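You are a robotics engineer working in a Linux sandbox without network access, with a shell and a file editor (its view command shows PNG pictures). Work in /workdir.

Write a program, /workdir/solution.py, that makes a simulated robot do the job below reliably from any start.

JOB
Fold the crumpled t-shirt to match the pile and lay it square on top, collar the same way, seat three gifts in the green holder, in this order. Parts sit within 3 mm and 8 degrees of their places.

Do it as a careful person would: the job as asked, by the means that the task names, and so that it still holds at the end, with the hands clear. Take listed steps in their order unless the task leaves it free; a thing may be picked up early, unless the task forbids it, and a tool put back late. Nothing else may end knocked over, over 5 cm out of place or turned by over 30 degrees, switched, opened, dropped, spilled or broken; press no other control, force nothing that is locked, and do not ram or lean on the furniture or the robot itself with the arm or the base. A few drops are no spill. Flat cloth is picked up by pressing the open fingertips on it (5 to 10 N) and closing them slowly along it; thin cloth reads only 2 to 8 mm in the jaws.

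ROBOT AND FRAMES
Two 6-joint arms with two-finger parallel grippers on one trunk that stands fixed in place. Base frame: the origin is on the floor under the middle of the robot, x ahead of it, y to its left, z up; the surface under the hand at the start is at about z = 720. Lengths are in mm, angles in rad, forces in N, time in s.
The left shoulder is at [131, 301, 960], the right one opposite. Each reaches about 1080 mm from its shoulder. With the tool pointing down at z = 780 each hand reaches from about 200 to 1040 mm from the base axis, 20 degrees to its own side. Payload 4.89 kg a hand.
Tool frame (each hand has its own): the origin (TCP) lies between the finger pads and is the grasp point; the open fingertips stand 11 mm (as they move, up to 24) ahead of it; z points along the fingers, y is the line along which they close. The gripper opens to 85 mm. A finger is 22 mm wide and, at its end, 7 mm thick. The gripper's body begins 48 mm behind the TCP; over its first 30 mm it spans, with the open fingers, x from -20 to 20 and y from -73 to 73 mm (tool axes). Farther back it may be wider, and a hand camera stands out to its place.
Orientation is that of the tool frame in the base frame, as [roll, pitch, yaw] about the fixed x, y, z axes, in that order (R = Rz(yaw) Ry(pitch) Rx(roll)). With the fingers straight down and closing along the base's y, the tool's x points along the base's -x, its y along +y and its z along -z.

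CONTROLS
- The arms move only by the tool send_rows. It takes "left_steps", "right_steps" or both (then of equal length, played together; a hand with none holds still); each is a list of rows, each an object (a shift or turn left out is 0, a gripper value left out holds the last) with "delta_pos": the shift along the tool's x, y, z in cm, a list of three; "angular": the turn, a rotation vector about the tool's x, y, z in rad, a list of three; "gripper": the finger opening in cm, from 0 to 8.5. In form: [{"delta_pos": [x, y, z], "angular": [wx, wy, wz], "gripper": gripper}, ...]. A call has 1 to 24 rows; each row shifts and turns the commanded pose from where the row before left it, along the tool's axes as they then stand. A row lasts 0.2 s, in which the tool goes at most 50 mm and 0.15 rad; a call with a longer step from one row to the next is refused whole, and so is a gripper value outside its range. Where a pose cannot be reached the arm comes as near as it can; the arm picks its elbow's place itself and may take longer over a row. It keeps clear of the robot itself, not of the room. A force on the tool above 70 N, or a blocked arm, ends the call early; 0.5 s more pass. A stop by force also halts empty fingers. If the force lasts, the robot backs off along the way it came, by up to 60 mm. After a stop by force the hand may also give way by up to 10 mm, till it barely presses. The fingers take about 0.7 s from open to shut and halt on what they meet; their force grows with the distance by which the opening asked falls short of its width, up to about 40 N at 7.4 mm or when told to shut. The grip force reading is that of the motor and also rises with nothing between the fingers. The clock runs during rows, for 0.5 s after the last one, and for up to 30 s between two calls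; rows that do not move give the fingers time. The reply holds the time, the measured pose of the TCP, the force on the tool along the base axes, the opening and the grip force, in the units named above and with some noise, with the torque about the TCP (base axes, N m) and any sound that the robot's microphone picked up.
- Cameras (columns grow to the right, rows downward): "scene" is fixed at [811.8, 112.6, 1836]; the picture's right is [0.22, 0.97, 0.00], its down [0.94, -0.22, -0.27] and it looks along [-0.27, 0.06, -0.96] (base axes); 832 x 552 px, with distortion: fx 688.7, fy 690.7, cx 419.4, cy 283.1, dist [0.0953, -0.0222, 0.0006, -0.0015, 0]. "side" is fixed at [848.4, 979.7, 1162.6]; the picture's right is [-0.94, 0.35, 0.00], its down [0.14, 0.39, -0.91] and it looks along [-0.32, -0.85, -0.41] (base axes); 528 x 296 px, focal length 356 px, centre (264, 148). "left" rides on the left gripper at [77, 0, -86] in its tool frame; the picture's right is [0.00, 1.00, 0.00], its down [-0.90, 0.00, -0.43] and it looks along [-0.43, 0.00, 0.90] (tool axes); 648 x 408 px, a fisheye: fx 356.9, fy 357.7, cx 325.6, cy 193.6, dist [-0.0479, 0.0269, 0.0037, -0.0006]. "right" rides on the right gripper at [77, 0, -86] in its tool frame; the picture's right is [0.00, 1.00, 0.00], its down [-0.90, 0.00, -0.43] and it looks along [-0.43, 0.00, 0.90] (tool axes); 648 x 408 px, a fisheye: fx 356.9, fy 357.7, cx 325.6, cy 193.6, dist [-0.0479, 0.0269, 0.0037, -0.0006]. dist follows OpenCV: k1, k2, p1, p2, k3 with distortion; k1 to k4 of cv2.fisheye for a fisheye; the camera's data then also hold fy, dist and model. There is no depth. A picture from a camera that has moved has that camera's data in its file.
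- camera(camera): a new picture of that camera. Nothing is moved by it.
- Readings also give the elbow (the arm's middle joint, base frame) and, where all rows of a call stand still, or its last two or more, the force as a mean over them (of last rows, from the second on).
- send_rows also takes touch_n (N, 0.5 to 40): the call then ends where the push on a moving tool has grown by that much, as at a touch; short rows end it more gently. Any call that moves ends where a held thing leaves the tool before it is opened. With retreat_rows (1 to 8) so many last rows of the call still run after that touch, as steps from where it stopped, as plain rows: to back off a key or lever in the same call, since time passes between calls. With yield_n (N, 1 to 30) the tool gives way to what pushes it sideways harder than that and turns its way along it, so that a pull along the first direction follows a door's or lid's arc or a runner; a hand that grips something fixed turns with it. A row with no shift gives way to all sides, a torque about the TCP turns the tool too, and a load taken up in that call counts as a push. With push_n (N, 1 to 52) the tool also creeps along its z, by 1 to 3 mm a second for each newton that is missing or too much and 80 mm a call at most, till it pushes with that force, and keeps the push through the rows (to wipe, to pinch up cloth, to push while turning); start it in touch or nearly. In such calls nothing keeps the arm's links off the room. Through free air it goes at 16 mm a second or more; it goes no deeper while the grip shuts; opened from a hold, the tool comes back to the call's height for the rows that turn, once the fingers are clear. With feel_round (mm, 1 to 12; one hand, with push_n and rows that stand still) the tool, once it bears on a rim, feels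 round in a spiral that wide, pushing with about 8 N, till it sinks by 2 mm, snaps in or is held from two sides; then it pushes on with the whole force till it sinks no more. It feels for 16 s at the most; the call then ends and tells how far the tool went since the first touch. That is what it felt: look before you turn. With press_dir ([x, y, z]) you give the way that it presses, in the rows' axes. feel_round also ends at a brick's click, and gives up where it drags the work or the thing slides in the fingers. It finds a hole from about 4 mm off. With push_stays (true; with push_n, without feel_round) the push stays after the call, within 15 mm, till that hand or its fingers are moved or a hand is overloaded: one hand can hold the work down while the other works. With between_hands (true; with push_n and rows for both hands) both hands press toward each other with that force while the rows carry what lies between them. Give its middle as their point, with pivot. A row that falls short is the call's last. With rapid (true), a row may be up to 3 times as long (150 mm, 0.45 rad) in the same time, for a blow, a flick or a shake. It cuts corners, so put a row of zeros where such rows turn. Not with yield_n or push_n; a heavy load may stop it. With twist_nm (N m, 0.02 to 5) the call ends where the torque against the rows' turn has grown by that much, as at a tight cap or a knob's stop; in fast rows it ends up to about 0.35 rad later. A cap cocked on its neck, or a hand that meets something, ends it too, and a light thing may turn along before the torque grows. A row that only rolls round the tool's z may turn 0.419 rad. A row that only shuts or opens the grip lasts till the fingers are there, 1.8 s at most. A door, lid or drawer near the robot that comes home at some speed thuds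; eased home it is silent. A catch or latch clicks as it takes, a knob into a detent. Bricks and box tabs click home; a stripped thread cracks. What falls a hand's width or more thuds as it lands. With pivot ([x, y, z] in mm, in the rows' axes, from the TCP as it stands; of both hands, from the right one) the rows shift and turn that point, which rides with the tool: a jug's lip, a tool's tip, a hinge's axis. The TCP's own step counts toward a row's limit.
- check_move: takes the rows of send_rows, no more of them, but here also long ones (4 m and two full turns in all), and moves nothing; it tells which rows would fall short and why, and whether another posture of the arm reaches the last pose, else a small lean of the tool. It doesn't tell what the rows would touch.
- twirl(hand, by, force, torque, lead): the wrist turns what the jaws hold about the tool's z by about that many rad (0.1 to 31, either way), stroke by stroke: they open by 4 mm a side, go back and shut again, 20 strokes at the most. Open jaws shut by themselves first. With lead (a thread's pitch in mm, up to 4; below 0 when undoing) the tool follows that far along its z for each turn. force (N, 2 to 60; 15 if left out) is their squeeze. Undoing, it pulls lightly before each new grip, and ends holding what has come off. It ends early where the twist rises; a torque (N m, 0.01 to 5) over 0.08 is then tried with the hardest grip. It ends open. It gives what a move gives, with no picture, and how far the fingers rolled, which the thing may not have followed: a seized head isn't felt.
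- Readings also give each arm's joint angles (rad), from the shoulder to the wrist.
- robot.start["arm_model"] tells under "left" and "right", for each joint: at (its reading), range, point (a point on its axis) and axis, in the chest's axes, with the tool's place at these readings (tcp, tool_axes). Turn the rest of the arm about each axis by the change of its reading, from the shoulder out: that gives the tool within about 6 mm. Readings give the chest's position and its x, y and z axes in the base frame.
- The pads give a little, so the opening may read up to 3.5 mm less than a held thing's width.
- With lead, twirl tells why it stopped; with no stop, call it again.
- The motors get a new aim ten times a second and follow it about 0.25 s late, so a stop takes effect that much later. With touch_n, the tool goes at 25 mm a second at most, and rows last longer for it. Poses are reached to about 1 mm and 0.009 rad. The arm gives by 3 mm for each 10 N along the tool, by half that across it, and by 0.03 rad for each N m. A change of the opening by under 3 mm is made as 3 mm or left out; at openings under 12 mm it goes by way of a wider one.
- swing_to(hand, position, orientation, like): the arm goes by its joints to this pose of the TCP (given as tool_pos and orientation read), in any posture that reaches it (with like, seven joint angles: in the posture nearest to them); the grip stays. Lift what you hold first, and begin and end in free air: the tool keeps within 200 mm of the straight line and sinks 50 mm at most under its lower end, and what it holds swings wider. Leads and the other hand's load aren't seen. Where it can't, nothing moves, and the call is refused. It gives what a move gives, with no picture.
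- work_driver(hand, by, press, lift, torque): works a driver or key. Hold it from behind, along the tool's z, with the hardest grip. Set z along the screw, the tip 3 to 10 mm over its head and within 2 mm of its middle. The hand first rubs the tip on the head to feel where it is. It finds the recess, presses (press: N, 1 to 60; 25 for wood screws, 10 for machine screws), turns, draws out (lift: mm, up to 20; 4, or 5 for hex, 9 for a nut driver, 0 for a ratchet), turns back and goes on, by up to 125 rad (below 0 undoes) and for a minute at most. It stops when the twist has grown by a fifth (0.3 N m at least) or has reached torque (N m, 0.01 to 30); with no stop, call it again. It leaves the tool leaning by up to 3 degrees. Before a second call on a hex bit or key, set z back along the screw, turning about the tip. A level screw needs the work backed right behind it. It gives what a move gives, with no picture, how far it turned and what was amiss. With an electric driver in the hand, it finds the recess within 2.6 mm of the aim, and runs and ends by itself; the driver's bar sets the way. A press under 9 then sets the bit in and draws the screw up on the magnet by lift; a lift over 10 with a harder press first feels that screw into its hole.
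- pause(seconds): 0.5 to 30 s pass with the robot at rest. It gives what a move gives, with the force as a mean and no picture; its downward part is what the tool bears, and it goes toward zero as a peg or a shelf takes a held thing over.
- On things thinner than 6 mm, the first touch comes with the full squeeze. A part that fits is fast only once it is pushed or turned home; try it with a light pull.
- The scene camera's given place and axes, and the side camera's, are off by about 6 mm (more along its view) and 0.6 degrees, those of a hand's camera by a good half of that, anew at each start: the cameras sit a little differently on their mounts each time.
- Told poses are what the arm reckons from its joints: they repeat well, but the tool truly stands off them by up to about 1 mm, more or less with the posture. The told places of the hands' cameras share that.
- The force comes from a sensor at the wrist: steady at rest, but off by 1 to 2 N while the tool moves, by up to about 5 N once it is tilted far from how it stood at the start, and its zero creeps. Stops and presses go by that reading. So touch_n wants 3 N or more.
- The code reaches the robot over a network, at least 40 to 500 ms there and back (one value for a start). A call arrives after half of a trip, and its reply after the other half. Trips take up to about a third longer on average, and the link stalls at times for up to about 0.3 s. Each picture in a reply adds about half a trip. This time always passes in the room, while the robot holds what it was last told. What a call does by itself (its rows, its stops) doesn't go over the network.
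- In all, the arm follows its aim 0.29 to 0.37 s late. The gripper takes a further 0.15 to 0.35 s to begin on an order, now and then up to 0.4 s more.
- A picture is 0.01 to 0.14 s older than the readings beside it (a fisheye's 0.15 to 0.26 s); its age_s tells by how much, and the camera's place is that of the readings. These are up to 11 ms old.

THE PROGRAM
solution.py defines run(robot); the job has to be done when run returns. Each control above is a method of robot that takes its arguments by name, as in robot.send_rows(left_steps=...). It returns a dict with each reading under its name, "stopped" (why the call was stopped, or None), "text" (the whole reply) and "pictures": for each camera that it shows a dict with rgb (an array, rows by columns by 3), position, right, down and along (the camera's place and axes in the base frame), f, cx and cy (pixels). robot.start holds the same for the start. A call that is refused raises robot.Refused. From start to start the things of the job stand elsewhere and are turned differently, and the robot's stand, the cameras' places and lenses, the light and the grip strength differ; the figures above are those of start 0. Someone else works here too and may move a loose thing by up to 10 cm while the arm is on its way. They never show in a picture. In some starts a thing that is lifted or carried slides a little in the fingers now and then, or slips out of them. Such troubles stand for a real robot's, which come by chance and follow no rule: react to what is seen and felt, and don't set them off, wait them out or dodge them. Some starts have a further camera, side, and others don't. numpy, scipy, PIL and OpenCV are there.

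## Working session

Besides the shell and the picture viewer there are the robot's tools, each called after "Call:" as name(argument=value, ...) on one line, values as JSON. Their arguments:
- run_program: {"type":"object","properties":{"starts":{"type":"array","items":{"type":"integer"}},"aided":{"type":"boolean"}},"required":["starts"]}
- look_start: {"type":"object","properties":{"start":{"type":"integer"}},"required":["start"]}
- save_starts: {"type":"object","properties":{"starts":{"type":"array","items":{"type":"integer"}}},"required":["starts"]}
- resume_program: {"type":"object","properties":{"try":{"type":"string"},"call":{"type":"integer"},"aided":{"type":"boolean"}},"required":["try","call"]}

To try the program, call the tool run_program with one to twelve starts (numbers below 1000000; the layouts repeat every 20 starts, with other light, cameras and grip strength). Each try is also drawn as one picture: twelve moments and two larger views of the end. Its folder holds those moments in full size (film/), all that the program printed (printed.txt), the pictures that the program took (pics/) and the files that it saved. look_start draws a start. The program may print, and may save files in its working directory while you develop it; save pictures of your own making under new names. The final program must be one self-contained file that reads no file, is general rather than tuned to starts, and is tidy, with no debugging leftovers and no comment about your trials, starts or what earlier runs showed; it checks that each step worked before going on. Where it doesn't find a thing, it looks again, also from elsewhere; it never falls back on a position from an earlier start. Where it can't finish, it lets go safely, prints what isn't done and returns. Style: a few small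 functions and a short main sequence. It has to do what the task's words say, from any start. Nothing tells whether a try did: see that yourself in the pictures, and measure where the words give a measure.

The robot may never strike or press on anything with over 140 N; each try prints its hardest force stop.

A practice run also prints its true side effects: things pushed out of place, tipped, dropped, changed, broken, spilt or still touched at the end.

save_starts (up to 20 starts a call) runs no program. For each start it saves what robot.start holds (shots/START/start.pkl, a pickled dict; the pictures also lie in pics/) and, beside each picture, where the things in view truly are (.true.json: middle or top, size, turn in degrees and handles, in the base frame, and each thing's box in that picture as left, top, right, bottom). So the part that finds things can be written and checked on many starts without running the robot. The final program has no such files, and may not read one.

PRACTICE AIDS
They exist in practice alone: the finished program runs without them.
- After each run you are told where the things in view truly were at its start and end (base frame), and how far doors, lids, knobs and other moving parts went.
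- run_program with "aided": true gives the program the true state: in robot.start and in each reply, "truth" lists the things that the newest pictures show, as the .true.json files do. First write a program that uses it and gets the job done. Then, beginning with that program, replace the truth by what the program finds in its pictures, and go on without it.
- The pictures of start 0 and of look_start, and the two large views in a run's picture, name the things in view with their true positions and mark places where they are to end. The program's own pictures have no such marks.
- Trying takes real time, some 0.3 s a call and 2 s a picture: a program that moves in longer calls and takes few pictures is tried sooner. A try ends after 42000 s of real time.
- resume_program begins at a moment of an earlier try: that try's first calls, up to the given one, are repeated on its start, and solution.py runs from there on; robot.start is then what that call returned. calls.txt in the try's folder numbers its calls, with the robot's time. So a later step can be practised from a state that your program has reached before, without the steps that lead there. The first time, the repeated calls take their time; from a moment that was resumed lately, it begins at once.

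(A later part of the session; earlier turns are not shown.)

Call:
run_program(starts=[40,41,43,45,46,48,51,54,57,58], aided=true)

```text
start 40: the program ran to its end; ended at 26 s after 16 calls; force stops 0; side effects: none; picture: runs/008_start40/film.png
truly, at the start (base frame, mm): yellow t-shirt middle [757.0, 105.0, 742.0], its own corners (two of the hem, then the upper outer ends) [[706.0, 82.0, 723.0], [761.0, 111.0, 722.0], [790.0, 44.0, 721.0], [713.0, 221.0, 721.0]], the middle of its top edge [803.0, 141.0, 722.0], 22% lying open; toothbrush case middle [598.0, 380.0, 739.0], turned 86.0 degrees; toothpaste middle [723.0, 502.0, 742.0], turned 99.0 degrees; sticker roll middle [590.0, -321.0, 738.0], turned 52.0 degrees; gift board middle [740.0, 472.0, 724.0], turned -90.0 degrees; gift holder middle [820.0, 472.0, 735.0], turned -90.0 degrees; t-shirt board middle [771.0, -234.0, 724.0], turned -90.0 degrees; folded yellow t-shirt middle [819.0, -237.0, 759.0], turned -89.0 degrees
truly, at the end (base frame, mm): yellow t-shirt middle [757.0, 105.0, 742.0], its own corners (two of the hem, then the upper outer ends) [[706.0, 82.0, 723.0], [761.0, 111.0, 722.0], [790.0, 44.0, 721.0], [713.0, 221.0, 721.0]], the middle of its top edge [803.0, 141.0, 722.0], 22% lying open; toothbrush case middle [598.0, 380.0, 739.0], turned 86.0 degrees; toothpaste middle [723.0, 502.0, 742.0], turned 99.0 degrees; sticker roll middle [590.0, -321.0, 738.0], turned 52.0 degrees; folded yellow t-shirt middle [819.0, -237.0, 759.0], turned -89.0 degrees; folded yellow t-shirt middle [817.0, -233.0, 738.0], turned -91.0 degrees; t-shirt board middle [771.0, -234.0, 724.0], turned -90.0 degrees; gift board middle [740.0, 472.0, 724.0], turned -90.0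 degrees; gift holder middle [820.0, 472.0, 735.0], turned -90.0 degrees
(goal), goal] for h, goal in goals.items()}, **options)
    ~~~~~~~^^^^^^^^^^^^^^^^^^^^^^^^^^^^^^^^^^^^^^^^^^^^^^^^^^^^^^^^^^^^^^^^^^^^^^^^^^^^^^^^^^^^^^^^^
  File "solution.py", line 140, in go
    raise Failed(f'a motion was stopped: {stopped}')
<run_path>.Failed: a motion was stopped: fell short

start 41: the program ran to its end; ended at 47 s after 32 calls; force stops 0; side effects: none; picture: runs/008_start41/film.png
truly, at the start (base frame, mm): yellow t-shirt middle [657.0, -95.0, 742.0], its own corners (two of the hem, then the upper outer ends) [[606.0, -118.0, 723.0], [661.0, -89.0, 722.0], [689.0, -156.0, 721.0], [613.0, 21.0, 721.0]], the middle of its top edge [702.0, -59.0, 722.0], 22% lying open; toothbrush case middle [494.0, 244.0, 739.0], turned -91.0 degrees; toothpaste middle [588.0, 321.0, 742.0], turned 13.0 degrees; sticker roll middle [489.0, -342.0, 741.0], turned -156.0 degrees; gift board middle [640.0, 272.0, 724.0], turned -90.0 degrees; gift holder middle [720.0, 272.0, 735.0], turned -90.0 degrees
truly, at the end (base frame, mm): yellow t-shirt middle [657.0, -95.0, 742.0], its own corners (two of the hem, then the upper outer ends) [[606.0, -118.0, 723.0], [661.0, -89.0, 722.0], [689.0, -156.0, 721.0], [613.0, 21.0, 721.0]], the middle of its top edge [702.0, -59.0, 722.0], 22% lying open; toothbrush case middle [453.0, 245.0, 731.0], turned -84.0 degrees; toothpaste middle [588.0, 321.0, 742.0], turned 13.0 degrees; sticker roll middle [489.0, -342.0, 741.0], turned -156.0 degrees; gift board middle [640.0, 272.0, 724.0], turned -90.0 degrees; gift holder middle [720.0, 272.0, 735.0], turned -90.0 degrees; folded yellow t-shirt middle [694.0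, -423.0, 759.0], turned -85.0 degrees; t-shirt board middle [646.0, -423.0, 724.0], turned -86.0 degrees; folded yellow t-shirt middle [694.0, -416.0, 738.0], turned -87.0 degrees
^^^^^^^^^^^^^^^^^^^^^^^^^^^^^^^^^^^^^^^^^^^^^^^^^^^^^^^^^^^^^^^^
  File "solution.py", line 140, in go
    raise Failed(f'a motion was stopped: {stopped}')
<run_path>.Failed: a motion was stopped: stopped in row 5 (left hand): the held thing left the tool; the commanded pose is now the measured one

start 43: the program ran to its end; ended at 27 s after 16 calls; force stops 0; side effects: none; picture: runs/008_start43/film.png
truly, at the start (base frame, mm): yellow t-shirt middle [707.0, 5.0, 742.0], its own corners (two of the hem, then the upper outer ends) [[656.0, -18.0, 723.0], [711.0, 11.0, 722.0], [740.0, -56.0, 721.0], [663.0, 121.0, 721.0]], the middle of its top edge [753.0, 41.0, 722.0], 22% lying open; toothbrush case middle [520.0, 326.0, 736.0], turned -110.0 degrees; toothpaste middle [645.0, 372.0, 742.0], turned -90.0 degrees; sticker roll middle [602.0, -353.0, 741.0], turned 119.0 degrees; gift board middle [690.0, 372.0, 724.0], turned -90.0 degrees; folded yellow t-shirt middle [813.0, -292.0, 759.0], turned -88.0 degrees; gift holder middle [770.0, 372.0, 735.0], turned -90.0 degrees; t-shirt board middle [765.0, -290.0, 724.0], turned -89.0 degrees; folded yellow t-shirt middle [811.0, -288.0, 738.0], turned -91.0 degrees
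truly, at the end (base frame, mm): yellow t-shirt middle [707.0, 5.0, 742.0], its own corners (two of the hem, then the upper outer ends) [[656.0, -18.0, 723.0], [711.0, 11.0, 722.0], [740.0, -56.0, 721.0], [663.0, 121.0, 721.0]], the middle of its top edge [753.0, 41.0, 722.0], 22% lying open; toothbrush case middle [520.0, 326.0, 736.0], turned -110.0 degrees; toothpaste middle [645.0, 372.0, 742.0], turned -90.0 degrees; sticker roll middle [602.0, -353.0, 741.0], turned 119.0 degrees; folded yellow t-shirt middle [813.0, -292.0, 759.0], turned -88.0 degrees; folded yellow t-shirt middle [811.0, -288.0, 738.0], turned -91.0 degrees; t-shirt board middle [765.0, -290.0, 724.0], turned -89.0 degrees; towel tray middle [930.0, -290.0, 610.0], turned -90.0 degrees; gift board middle [690.0, 372.0, 724.0], turned -90.0 degrees; gift holder middle [770.0, 372.0, 735.0], turned -90.0 degrees; notched rail middle [825.0, -260.0, 529.0], turned -90.0 degrees; sliding glass door middle [1236.0, -421.0, 1112.0], slid to 1150.0 (shut 0.0, open 1150.0); slotted cassette lid middle [1015.0, -260.0, 534.0], turned -90.0 degrees
truly, parts that move: sliding glass door slides from 0 (shut) to 1150 (open) mm: 1150 at the start, 1150 to 1150 on the way, 1150 at the end
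(goal), goal] for h, goal in goals.items()}, **options)
    ~~~~~~~^^^^^^^^^^^^^^^^^^^^^^^^^^^^^^^^^^^^^^^^^^^^^^^^^^^^^^^^^^^^^^^^^^^^^^^^^^^^^^^^^^^^^^^^^
  File "solution.py", line 140, in go
    raise Failed(f'a motion was stopped: {stopped}')
<run_path>.Failed: a motion was stopped: fell short

start 45: the program ran to its end; ended at 22 s after 16 calls; force stops 0; side effects: none; picture: runs/008_start45/film.png
truly, at the start (base frame, mm): yellow t-shirt middle [657.0, 106.0, 742.0], its own corners (two of the hem, then the upper outer ends) [[606.0, 83.0, 723.0], [661.0, 112.0, 722.0], [690.0, 44.0, 721.0], [613.0, 221.0, 721.0]], the middle of its top edge [702.0, 141.0, 722.0], 22% lying open; toothbrush case middle [476.0, 464.0, 737.0], turned -117.0 degrees; toothpaste middle [595.0, 472.0, 742.0], turned -90.0 degrees; sticker roll middle [602.0, -194.0, 741.0], turned 124.0 degrees; gift board middle [640.0, 472.0, 724.0], turned -90.0 degrees; gift holder middle [720.0, 472.0, 735.0], turned -90.0 degrees
truly, at the end (base frame, mm): yellow t-shirt middle [657.0, 106.0, 742.0], its own corners (two of the hem, then the upper outer ends) [[606.0, 83.0, 723.0], [661.0, 112.0, 722.0], [690.0, 44.0, 721.0], [613.0, 221.0, 721.0]], the middle of its top edge [702.0, 141.0, 722.0], 22% lying open; toothbrush case middle [476.0, 464.0, 737.0], turned -117.0 degrees; toothpaste middle [595.0, 472.0, 742.0], turned -90.0 degrees; sticker roll middle [602.0, -194.0, 741.0], turned 124.0 degrees; folded yellow t-shirt middle [801.0, -226.0, 759.0], turned -88.0 degrees; folded yellow t-shirt middle [799.0, -222.0, 738.0], turned -90.0 degrees; t-shirt board middle [753.0, -223.0, 724.0], turned -89.0 degrees; sliding glass door middle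 [1186.0, -321.0, 1112.0], slid to 1150.0 (shut 0.0, open 1150.0); gift board middle [640.0, 472.0, 724.0], turned -90.0 degrees; gift holder middle [720.0, 472.0, 735.0], turned -90.0 degrees; caddy leaflet middle [1024.0, -580.0, 853.0], turned -90.0 degrees
truly, parts that move: sliding glass door slides from 0 (shut) to 1150 (open) mm: 1150 at the start, 1150 to 1150 on the way, 1150 at the end
(goal), goal] for h, goal in goals.items()}, **options)
    ~~~~~~~^^^^^^^^^^^^^^^^^^^^^^^^^^^^^^^^^^^^^^^^^^^^^^^^^^^^^^^^^^^^^^^^^^^^^^^^^^^^^^^^^^^^^^^^^
  File "solution.py", line 140, in go
    raise Failed(f'a motion was stopped: {stopped}')
<run_path>.Failed: a motion was stopped: fell short

start 46: the program ran to its end; ended at 19 s after 16 calls; force stops 0; side effects: none; picture: runs/008_start46/film.png
truly, at the start (base frame, mm): yellow t-shirt middle [757.0, 5.0, 742.0], its own corners (two of the hem, then the upper outer ends) [[706.0, -18.0, 723.0], [761.0, 11.0, 722.0], [790.0, -56.0, 721.0], [713.0, 121.0, 721.0]], the middle of its top edge [803.0, 41.0, 722.0], 22% lying open; toothbrush case middle [606.0, 458.0, 739.0], turned -177.0 degrees; toothpaste middle [695.0, 372.0, 742.0], turned -90.0 degrees; sticker roll middle [670.0, -379.0, 741.0], turned 75.0 degrees; gift board middle [740.0, 372.0, 724.0], turned -90.0 degrees; gift holder middle [820.0, 372.0, 735.0], turned -90.0 degrees; folded yellow t-shirt middle [847.0, -258.0, 759.0], turned -72.0 degrees; t-shirt board middle [800.0, -269.0, 724.0], turned -73.0 degrees; folded yellow t-shirt middle [845.0, -251.0, 738.0], turned -74.0 degrees
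truly, at the end (base frame, mm): yellow t-shirt middle [757.0, 5.0, 742.0], its own corners (two of the hem, then the upper outer ends) [[706.0, -18.0, 723.0], [761.0, 11.0, 722.0], [790.0, -56.0, 721.0], [713.0, 121.0, 721.0]], the middle of its top edge [803.0, 41.0, 722.0], 22% lying open; toothbrush case middle [606.0, 458.0, 739.0], turned -177.0 degrees; toothpaste middle [695.0, 372.0, 742.0], turned -90.0 degrees; sticker roll middle [670.0, -379.0, 741.0], turned 75.0 degrees; folded yellow t-shirt middle [847.0, -258.0, 759.0], turned -72.0 degrees; folded yellow t-shirt middle [845.0, -251.0, 738.0], turned -74.0 degrees; t-shirt board middle [800.0, -269.0, 724.0], turned -73.0 degrees; gift board middle [740.0, 372.0, 724.0], turned -90.0 degrees; gift holder middle [820.0, 372.0, 735.0], turned -90.0 degrees
(goal), goal] for h, goal in goals.items()}, **options)
    ~~~~~~~^^^^^^^^^^^^^^^^^^^^^^^^^^^^^^^^^^^^^^^^^^^^^^^^^^^^^^^^^^^^^^^^^^^^^^^^^^^^^^^^^^^^^^^^^
  File "solution.py", line 140, in go
    raise Failed(f'a motion was stopped: {stopped}')
<run_path>.Failed: a motion was stopped: fell short

start 48: the program ran to its end; ended at 24 s after 16 calls; force stops 0; side effects: none; picture: runs/008_start48/film.png
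truly, at the start (base frame, mm): yellow t-shirt middle [757.0, -45.0, 742.0], its own corners (two of the hem, then the upper outer ends) [[706.0, -68.0, 723.0], [761.0, -39.0, 722.0], [790.0, -106.0, 721.0], [713.0, 71.0, 721.0]], the middle of its top edge [802.0, -9.0, 722.0], 22% lying open; toothbrush case middle [573.0, 293.0, 736.0], turned -81.0 degrees; toothpaste middle [665.0, 330.0, 742.0], turned -109.0 degrees; sticker roll middle [605.0, -307.0, 741.0], turned 170.0 degrees; gift board middle [740.0, 322.0, 724.0], turned -90.0 degrees; gift holder middle [820.0, 322.0, 735.0], turned -90.0 degrees
truly, at the end (base frame, mm): yellow t-shirt middle [757.0, -45.0, 742.0], its own corners (two of the hem, then the upper outer ends) [[706.0, -68.0, 723.0], [761.0, -39.0, 722.0], [790.0, -106.0, 721.0], [713.0, 71.0, 721.0]], the middle of its top edge [802.0, -9.0, 722.0], 22% lying open; toothbrush case middle [573.0, 293.0, 736.0], turned -81.0 degrees; toothpaste middle [665.0, 330.0, 742.0], turned -109.0 degrees; sticker roll middle [605.0, -307.0, 741.0], turned 170.0 degrees; folded yellow t-shirt middle [826.0, -340.0, 759.0], turned -70.0 degrees; folded yellow t-shirt middle [823.0, -335.0, 738.0], turned -73.0 degrees; t-shirt board middle [779.0, -353.0, 724.0], turned -71.0 degrees; gift board middle [740.0, 322.0, 724.0], turned -90.0 degrees; gift holder middle [820.0, 322.0, 735.0], turned -90.0 degrees
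(goal), goal] for h, goal in goals.items()}, **options)
    ~~~~~~~^^^^^^^^^^^^^^^^^^^^^^^^^^^^^^^^^^^^^^^^^^^^^^^^^^^^^^^^^^^^^^^^^^^^^^^^^^^^^^^^^^^^^^^^^
  File "solution.py", line 140, in go
    raise Failed(f'a motion was stopped: {stopped}')
<run_path>.Failed: a motion was stopped: fell short

start 51: the program ran to its end; ended at 73 s after 55 calls; force stops 0; side effects: none; picture: runs/008_start51/film.png
truly, at the start (base frame, mm): yellow t-shirt middle [757.0, -95.0, 742.0], its own corners (two of the hem, then the upper outer ends) [[706.0, -118.0, 723.0], [761.0, -89.0, 722.0], [789.0, -156.0, 721.0], [713.0, 21.0, 721.0]], the middle of its top edge [802.0, -59.0, 722.0], 22% lying open; toothbrush case middle [562.0, 295.0, 732.0], turned -93.0 degrees; toothpaste middle [695.0, 272.0, 742.0], turned -90.0 degrees; sticker roll middle [553.0, -352.0, 737.0], turned 41.0 degrees; folded yellow t-shirt middle [788.0, -445.0, 759.0], turned -89.0 degrees; folded yellow t-shirt middle [786.0, -442.0, 738.0], turned -91.0 degrees; t-shirt board middle [740.0, -442.0, 724.0], turned -90.0 degrees; gift board middle [740.0, 272.0, 724.0], turned -90.0 degrees; gift holder middle [820.0, 272.0, 735.0], turned -90.0 degrees
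truly, at the end (base frame, mm): yellow t-shirt middle [757.0, -95.0, 742.0], its own corners (two of the hem, then the upper outer ends) [[706.0, -118.0, 723.0], [761.0, -89.0, 722.0], [789.0, -156.0, 721.0], [713.0, 21.0, 721.0]], the middle of its top edge [802.0, -59.0, 722.0], 22% lying open; toothbrush case middle [562.0, 295.0, 732.0], turned -93.0 degrees; toothpaste middle [695.0, 272.0, 742.0], turned -90.0 degrees; sticker roll middle [603.0, -372.0, 741.0], turned 136.0 degrees; gift holder middle [820.0, 272.0, 735.0], turned -90.0 degrees; gift board middle [740.0, 272.0, 724.0], turned -90.0 degrees
a motion was stopped: fell short
a motion was stopped: fell short
a motion was stopped: fell short
(goal), goal] for h, goal in goals.items()}, **options)
    ~~~~~~~^^^^^^^^^^^^^^^^^^^^^^^^^^^^^^^^^^^^^^^^^^^^^^^^^^^^^^^^^^^^^^^^^^^^^^^^^^^^^^^^^^^^^^^^^
  File "solution.py", line 140, in go
    raise Failed(f'a motion was stopped: {stopped}')
<run_path>.Failed: a motion was stopped: fell short

start 54: the program ran to its end; ended at 22 s after 16 calls; force stops 0; side effects: none; picture: runs/008_start54/film.png
truly, at the start (base frame, mm): yellow t-shirt middle [707.0, 106.0, 742.0], its own corners (two of the hem, then the upper outer ends) [[656.0, 83.0, 723.0], [711.0, 112.0, 722.0], [740.0, 44.0, 721.0], [663.0, 221.0, 721.0]], the middle of its top edge [752.0, 141.0, 722.0], 22% lying open; toothbrush case middle [541.0, 488.0, 739.0], turned 134.0 degrees; toothpaste middle [645.0, 472.0, 742.0], turned -90.0 degrees; sticker roll middle [596.0, -223.0, 741.0], turned 21.0 degrees; t-shirt board middle [759.0, -152.0, 724.0], turned -92.0 degrees; folded yellow t-shirt middle [806.0, -157.0, 759.0], turned -91.0 degrees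; folded yellow t-shirt middle [805.0, -155.0, 738.0], turned -94.0 degrees; gift board middle [690.0, 472.0, 724.0], turned -90.0 degrees; gift holder middle [770.0, 472.0, 735.0], turned -90.0 degrees
truly, at the end (base frame, mm): yellow t-shirt middle [707.0, 106.0, 742.0], its own corners (two of the hem, then the upper outer ends) [[656.0, 83.0, 723.0], [711.0, 112.0, 722.0], [740.0, 44.0, 721.0], [663.0, 221.0, 721.0]], the middle of its top edge [752.0, 141.0, 722.0], 22% lying open; toothbrush case middle [541.0, 488.0, 739.0], turned 134.0 degrees; toothpaste middle [645.0, 472.0, 742.0], turned -90.0 degrees; sticker roll middle [596.0, -223.0, 741.0], turned 21.0 degrees; folded yellow t-shirt middle [806.0, -157.0, 759.0], turned -91.0 degrees; folded yellow t-shirt middle [805.0, -155.0, 738.0], turned -94.0 degrees; t-shirt board middle [759.0, -152.0, 724.0], turned -92.0 degrees; gift board middle [690.0, 472.0, 724.0], turned -90.0 degrees; gift holder middle [770.0, 472.0, 735.0], turned -90.0 degrees
(goal), goal] for h, goal in goals.items()}, **options)
    ~~~~~~~^^^^^^^^^^^^^^^^^^^^^^^^^^^^^^^^^^^^^^^^^^^^^^^^^^^^^^^^^^^^^^^^^^^^^^^^^^^^^^^^^^^^^^^^^
  File "solution.py", line 140, in go
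    raise Failed(f'a motion was stopped: {stopped}')
<run_path>.Failed: a motion was stopped: fell short

start 57: the program ran to its end; ended at 139 s after 97 calls; force stops 0; side effects: none; picture: runs/008_start57/film.png
truly, at the start (base frame, mm): yellow t-shirt middle [657.0, -95.0, 742.0], its own corners (two of the hem, then the upper outer ends) [[606.0, -118.0, 723.0], [661.0, -89.0, 722.0], [689.0, -156.0, 721.0], [613.0, 21.0, 721.0]], the middle of its top edge [702.0, -59.0, 722.0], 22% lying open; toothbrush case middle [530.0, 272.0, 739.0], turned -90.0 degrees; toothpaste middle [595.0, 272.0, 742.0], turned -90.0 degrees; sticker roll middle [563.0, -315.0, 737.0], turned -159.0 degrees; gift board middle [640.0, 272.0, 724.0], turned -90.0 degrees; gift holder middle [720.0, 272.0, 735.0], turned -90.0 degrees; folded yellow t-shirt middle [757.0, -454.0, 759.0], turned -93.0 degrees; t-shirt board middle [709.0, -448.0, 724.0], turned -94.0 degrees; folded yellow t-shirt middle [755.0, -453.0, 738.0], turned -95.0 degrees
truly, at the end (base frame, mm): yellow t-shirt middle [657.0, -95.0, 742.0], its own corners (two of the hem, then the upper outer ends) [[606.0, -118.0, 723.0], [661.0, -89.0, 722.0], [689.0, -156.0, 721.0], [613.0, 21.0, 721.0]], the middle of its top edge [702.0, -59.0, 722.0], 22% lying open; toothbrush case middle [754.0, 65.0, 731.0], turned -90.0 degrees; toothpaste middle [595.0, 272.0, 742.0], turned -90.0 degrees; sticker roll middle [579.0, -383.0, 741.0], turned -74.0 degrees; gift holder middle [720.0, 272.0, 735.0], turned -90.0 degrees; gift board middle [640.0, 272.0, 724.0], turned -90.0 degrees
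truly, parts that move: sliding glass door slides from 0 (shut) to 1150 (open) mm: 1150 at the start, 1150 to 1150 on the way, 1150 at the end
a motion was stopped: fell short
a motion was stopped: fell short
a motion was stopped: fell short
(goal), goal] for h, goal in goals.items()}, **options)
    ~~~~~~~^^^^^^^^^^^^^^^^^^^^^^^^^^^^^^^^^^^^^^^^^^^^^^^^^^^^^^^^^^^^^^^^^^^^^^^^^^^^^^^^^^^^^^^^^
  File "solution.py", line 140, in go
    raise Failed(f'a motion was stopped: {stopped}')
<run_path>.Failed: a motion was stopped: fell short

start 58: the program ran to its end; ended at 19 s after 16 calls; force stops 0; side effects: none; picture: runs/008_start58/film.png
truly, at the start (base frame, mm): yellow t-shirt middle [757.0, 55.0, 742.0], its own corners (two of the hem, then the upper outer ends) [[706.0, 32.0, 723.0], [761.0, 61.0, 722.0], [790.0, -6.0, 721.0], [713.0, 171.0, 721.0]], the middle of its top edge [803.0, 91.0, 722.0], 22% lying open; toothbrush case middle [574.0, 349.0, 736.0], turned -102.0 degrees; toothpaste middle [695.0, 422.0, 742.0], turned -90.0 degrees; sticker roll middle [621.0, -225.0, 741.0], turned 163.0 degrees; gift board middle [740.0, 422.0, 724.0], turned -90.0 degrees; gift holder middle [820.0, 422.0, 735.0], turned -90.0 degrees; t-shirt board middle [779.0, -285.0, 724.0], turned -85.0 degrees; folded yellow t-shirt middle [827.0, -284.0, 759.0], turned -83.0 degrees; folded yellow t-shirt middle [827.0, -276.0, 738.0], turned -86.0 degrees
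truly, at the end (base frame, mm): yellow t-shirt middle [757.0, 55.0, 742.0], its own corners (two of the hem, then the upper outer ends) [[706.0, 32.0, 723.0], [761.0, 61.0, 722.0], [790.0, -6.0, 721.0], [713.0, 171.0, 721.0]], the middle of its top edge [803.0, 91.0, 722.0], 22% lying open; toothbrush case middle [574.0, 349.0, 736.0], turned -102.0 degrees; toothpaste middle [695.0, 422.0, 742.0], turned -90.0 degrees; sticker roll middle [621.0, -225.0, 741.0], turned 163.0 degrees; folded yellow t-shirt middle [827.0, -284.0, 759.0], turned -83.0 degrees; folded yellow t-shirt middle [827.0, -276.0, 738.0], turned -86.0 degrees; t-shirt board middle [779.0, -285.0, 724.0], turned -85.0 degrees; gift board middle [740.0, 422.0, 724.0], turned -90.0 degrees; gift holder middle [820.0, 422.0, 735.0], turned -90.0 degrees; caddy leaflet middle [1123.0, -630.0, 853.0], turned -90.0 degrees
(goal), goal] for h, goal in goals.items()}, **options)
    ~~~~~~~^^^^^^^^^^^^^^^^^^^^^^^^^^^^^^^^^^^^^^^^^^^^^^^^^^^^^^^^^^^^^^^^^^^^^^^^^^^^^^^^^^^^^^^^^
  File "solution.py", line 140, in go
    raise Failed(f'a motion was stopped: {stopped}')
<run_path>.Failed: a motion was stopped: fell short
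```

```bash
cd /workdir && grep -h "^#" runs/008_start46/log.txt | tail -5 | cut -c1-300; echo; grep -h "^#" runs/008_start41/log.txt | tail -7 | cut -c1-200; echo; grep -v "CAM\|File\|\^\^\|^ " runs/008_start57/log.txt | cut -c1-210 | sed -n '12,62p'; grep -h "^cal\|^pile" runs/008_*/log.txt
```

```text
#12 calibrate T22 c14.0  L[718 372 1121] F[0 0 -0] w85.1 g0
#13 calibrate CAM left | 706 -18 723 | 761 11 722 | 790 -56 721 | 713 121 721 | n 803 41 722 o0.22 top785
#14 calibrate T26 c17.1  R[846 -231 898] F[-0 0 0] w85.1 g0
#15 calibrate CAM right | 706 -18 723 | 761 11 722 | 790 -56 721 | 713 121 721 | n 803 41 722 o0.22 top785
#16 calibrate T29 c18.9  R[886 -244 932] F[-0 1 0] w85.1 g0 !! right hand out of reach, approached as far as the arm can: row 4 (row 4: joint 3 at its end (1 is at the shoulder); short by 7.0 mm and 0.105 rad)

#26 clear_lane/find_gift/park T46 c36.1  R[434 -480 1080] F[0 0 -0] w85.2 g0
#27 clear_lane/find_gift/measure/from_above T48 c38.0  L[546 248 884] F[1 -2 1] w85.2 g0
#28 clear_lane/find_gift/measure/from_above CAM left | 606 -118 723 | 661 -89 722 | 689 -156 721 | 613 21 721 | n 702 -59 722 o0.22 top785
#29 clear_lane/take T52 c41.4  L[494 244 784] F[0 -0 1] w39.6 g0
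#30 clear_lane/take T53 c43.5  L[494 244 761] F[1 -1 1] w39.6 g0
#31 clear_lane/take T55 c45.0  L[494 244 761] F[1 -0 1] w24.0 g24 !! left_mean force: [0.72, -0.52, 1.32] right_mean force: [0.01, 0.1, -0.36]
#32 clear_lane/set_down/lower T58 c46.7 stopped in row 5 (left hand): the held thing left the tool; the commanded pose is now the  L[609 257 816] F[-0 -0 0] w18.9 g0

#22 calibrate T40 c26.7  R[715 -452 1149] F[-1 0 -0] w85.2 g0
#24 measure_pile/from_above T43 c29.2  R[755 -398 1079] F[-0 -0 -1] w85.2 g0
cal {'left': [0.58, 2.73, 7.04, -0.36, 0.48, -0.23], 'right': [-1.46, 1.42, -2.96, -0.08, -0.21, -0.18]} mid -80.6 front 430.0
pile [-0.5  2.4] 0.9 219.5 181.2 | true [757.0, -454.0, 759.0] -3.0
#26 clear_lane/find_gift/park T48 c32.8  L[430 480 1080] F[0 -1 -0] w85.2 g0
#27 clear_lane/find_gift/measure/from_above T50 c34.5  R[561 -258 888] F[-0 0 -0] w85.2 g0
#29 clear_lane/take T54 c38.1  R[563 -312 788] F[-0 0 0] w56.4 g0
#30 clear_lane/take T57 c40.3  R[563 -312 762] F[-0 0 0] w56.0 g0
#31 clear_lane/take T60 c42.3  R[563 -311 762] F[0 0 1] w40.8 g20 !! left_mean force: [0.0, -0.07, -0.55] right_mean force: [0.06, 0.41, 0.71]
#32 clear_lane/set_down/lower T65 c46.0  R[577 -381 771] F[-1 0 0] w40.4 g18
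#33 clear_lane/set_down/lower T68 c47.3 stopped in row 3 (right hand): the force on the tool changed by as much as was asked; the  R[577 -381 769] F[-1 -0 0] w40.0 g18
#34 clear_lane/set_down/let_go T69 c48.6  R[577 -381 769] F[-1 -1 -0] w54.0 g0 !! left_mean force: [-0.16, -0.16, -0.49] right_mean force: [-0.69, -0.29, 0.13]
#35 clear_lane/set_down/let_go T71 c50.3  R[577 -381 834] F[0 0 -1] w54.0 g0
#36 clear_lane/overview T72 c52.4  L[720 436 1294] F[0 -0 -1] w85.2 g0 R[720 -437 1294] F[-1 0 -0] w85.2 g0
#39 seat/overview T76 c53.6  L[720 436 1294] F[-1 -0 -1] w85.2 g0 R[721 -436 1292] F[-0 -1 0] w85.2 g0
#42 seat/find_pocket/from_above T79 c56.0  L[769 277 931] F[-0 0 -0] w85.2 g0
#44 seat/find_pocket/from_above T82 c58.2  L[716 336 930] F[-1 0 -1] w85.2 g0
#46 seat/find_pocket/from_above T86 c61.3  L[714 225 930] F[0 -0 0] w85.2 g0
holder [([1.0, -1.7], np.float64(270.03), np.float64(188.0), np.float64(117.4)), ([0.5, 2.0], np.float64(270.83), np.float64(180.9), np.float64(118.0)), ([-1.0, -1.5], np.float64(270.02), np.float64(187.7), np.
#48 seat/find_gift/park T89 c63.7  R[431 -480 1079] F[-0 -0 -0] w85.2 g0
#49 seat/find_gift/measure/from_above T91 c65.8  L[587 271 883] F[-0 0 -0] w85.2 g0
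gift toothbrush case [-0.5, -0.8] 0.1 144.6 20.8 True 728.0 | true [530.0, 272.0, 739.0] -90.0 0 | pocket [751.  270.3   0. ]
#51 seat/take T94 c68.6  L[530 272 784] F[-0 -0 -0] w40.4 g0
#52 seat/take T96 c70.6  L[529 271 760] F[-0 -0 -0] w40.4 g0
#53 seat/take T97 c71.9  L[529 271 760] F[-0 0 0] w24.0 g20 !! left_mean force: [-0.19, 0.12, -0.04] right_mean force: [-0.31, 0.21, 0.05]
#54 seat/lower T100 c74.4  L[751 271 786] F[-1 -0 -0] w24.0 g20
#55 seat/lower T103 c76.7 stopped in row 8 (left hand): the force on the tool changed by as much as was asked; the c L[750 271 772] F[-0 0 -1] w24.0 g20
#56 seat/set_down/lower T115 c80.4  L[532 -238 770] F[0 0 -0] w24.0 g20
#57 seat/set_down/lower T118 c83.1 stopped in row 9 (left hand): the force on the tool changed by as much as was asked; the c L[531 -237 752] F[-0 0 0] w24.0 g20
#58 seat/set_down/let_go T120 c84.4  L[531 -237 752] F[-0 0 -0] w38.0 g0 !! left_mean force: [-0.4, -0.01, -0.24] right_mean force: [-0.44, -0.29, 0.04]
#59 seat/set_down/let_go T122 c86.1  L[531 -237 817] F[-0 0 -0] w38.0 g0
#60 seat/overview T124 c89.0  L[717 436 1295] F[-0 -0 -0] w84.8 g0 R[720 -436 1293] F[-0 1 -0] w85.2 g0
#63 seat/find_pocket/from_above T128 c91.5  L[775 270 929] F[-1 -0 -0] w84.8 g0
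#65 seat/find_pocket/from_above T131 c93.8  L[720 325 929] F[-1 0 -2] w84.8 g0
#67 seat/find_pocket/from_above T134 c96.8  L[722 216 930] F[1 0 0] w84.8 g0
holder [([-1.0, -2.8], np.float64(270.0), np.float64(187.7), np.float64(117.5)), ([-0.0, -0.6], np.float64(269.96), np.float64(187.6), np.float64(117.4)), ([-0.0, -1.6], np.float64(270.06), np.float64(187.6), n
#69 seat/find_gift/park T137 c99.4  L[430 480 1078] F[-0 0 -0] w84.8 g0
#70 seat/find_gift/measure/from_above T139 c101.5  R[594 -245 883] F[-1 0 -0] w85.2 g0
#72 seat/find_gift/measure/from_above T140 c102.6  R[587 -237 884] F[-0 0 -0] w85.2 g0
gift toothbrush case [0.7, 2.4] 0.2 141.8 22.4 True 720.0 | true [532.0, -237.0, 731.0] -90.0 0 | pocket [749.  269.2   0. ]
#74 seat/take T144 c105.7  R[533 -233 784] F[-0 0 -0] w39.6 g0
#75 seat/take T146 c108.0  R[533 -235 753] F[0 0 0] w39.6 g0
#76 seat/take T149 c110.2  R[533 -235 753] F[-0 0 0] w24.0 g20 !! left_mean force: [-0.25, 0.47, -0.08] right_mean force: [-0.3, -0.08, 0.44]
#77 seat/set_down/lower T160 c113.4  R[754 68 773] F[-0 0 -1] w24.0 g20
#78 seat/set_down/lower T163 c115.9 stopped in row 10 (right hand): the force on the tool changed by as much as was asked; the R[754 67 753] F[-0 -0 0] w24.0 g20
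#79 seat/set_down/let_go T165 c117.2  R[754 67 753] F[-1 0 0] w38.0 g0 !! left_mean force: [-0.07, 0.52, -0.35] right_mean force: [-0.51, -0.01, 0.18]
#80 seat/set_down/let_go T166 c118.9  R[754 67 818] F[0 0 -1] w38.0 g0
#81 seat/overview T168 c121.2  L[720 436 1294] F[-0 0 -1] w84.8 g0 R[716 -435 1297] F[-1 0 -0] w85.2 g0
#84 seat/find_pocket/from_above T171 c123.6  L[773 270 929] F[-1 0 -1] w84.8 g0
#86 seat/find_pocket/from_above T174 c125.9  L[719 324 929] F[-1 0 -2] w84.8 g0
#88 seat/find_pocket/from_above T177 c128.0  L[718 273 930] F[0 0 -1] w84.8 g0 !! left hand out of reach, approached as far as the arm can: row 6 (row 6: joint 6 at its end (1 is at the shoulder); short by 10.0
cal {'left': [1.32, -2.88, -2.89, -0.26, 0.24, 0.01], 'right': [-1.4, -0.5, 1.05, -0.5, 0.3, 0.19]} mid -64.9 front 435.0
pile [-2.2  0.5] -0.2 219.5 181.2 | true [694.0, -423.0, 759.0] 5.0
cal {'left': [-1.39, -0.97, -1.95, -0.44, -0.13, 0.14], 'right': [-2.2, 2.67, 0.65, -0.25, 0.07, 0.02]} mid -77.4 front 535.0
pile [-2.7  0.9] 0.2 219.6 181.4 | true [788.0, -445.0, 759.0] 1.0
cal {'left': [0.58, 2.73, 7.04, -0.36, 0.48, -0.23], 'right': [-1.46, 1.42, -2.96, -0.08, -0.21, -0.18]} mid -80.6 front 430.0
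pile [-0.5  2.4] 0.9 219.5 181.2 | true [757.0, -454.0, 759.0] -3.0
```

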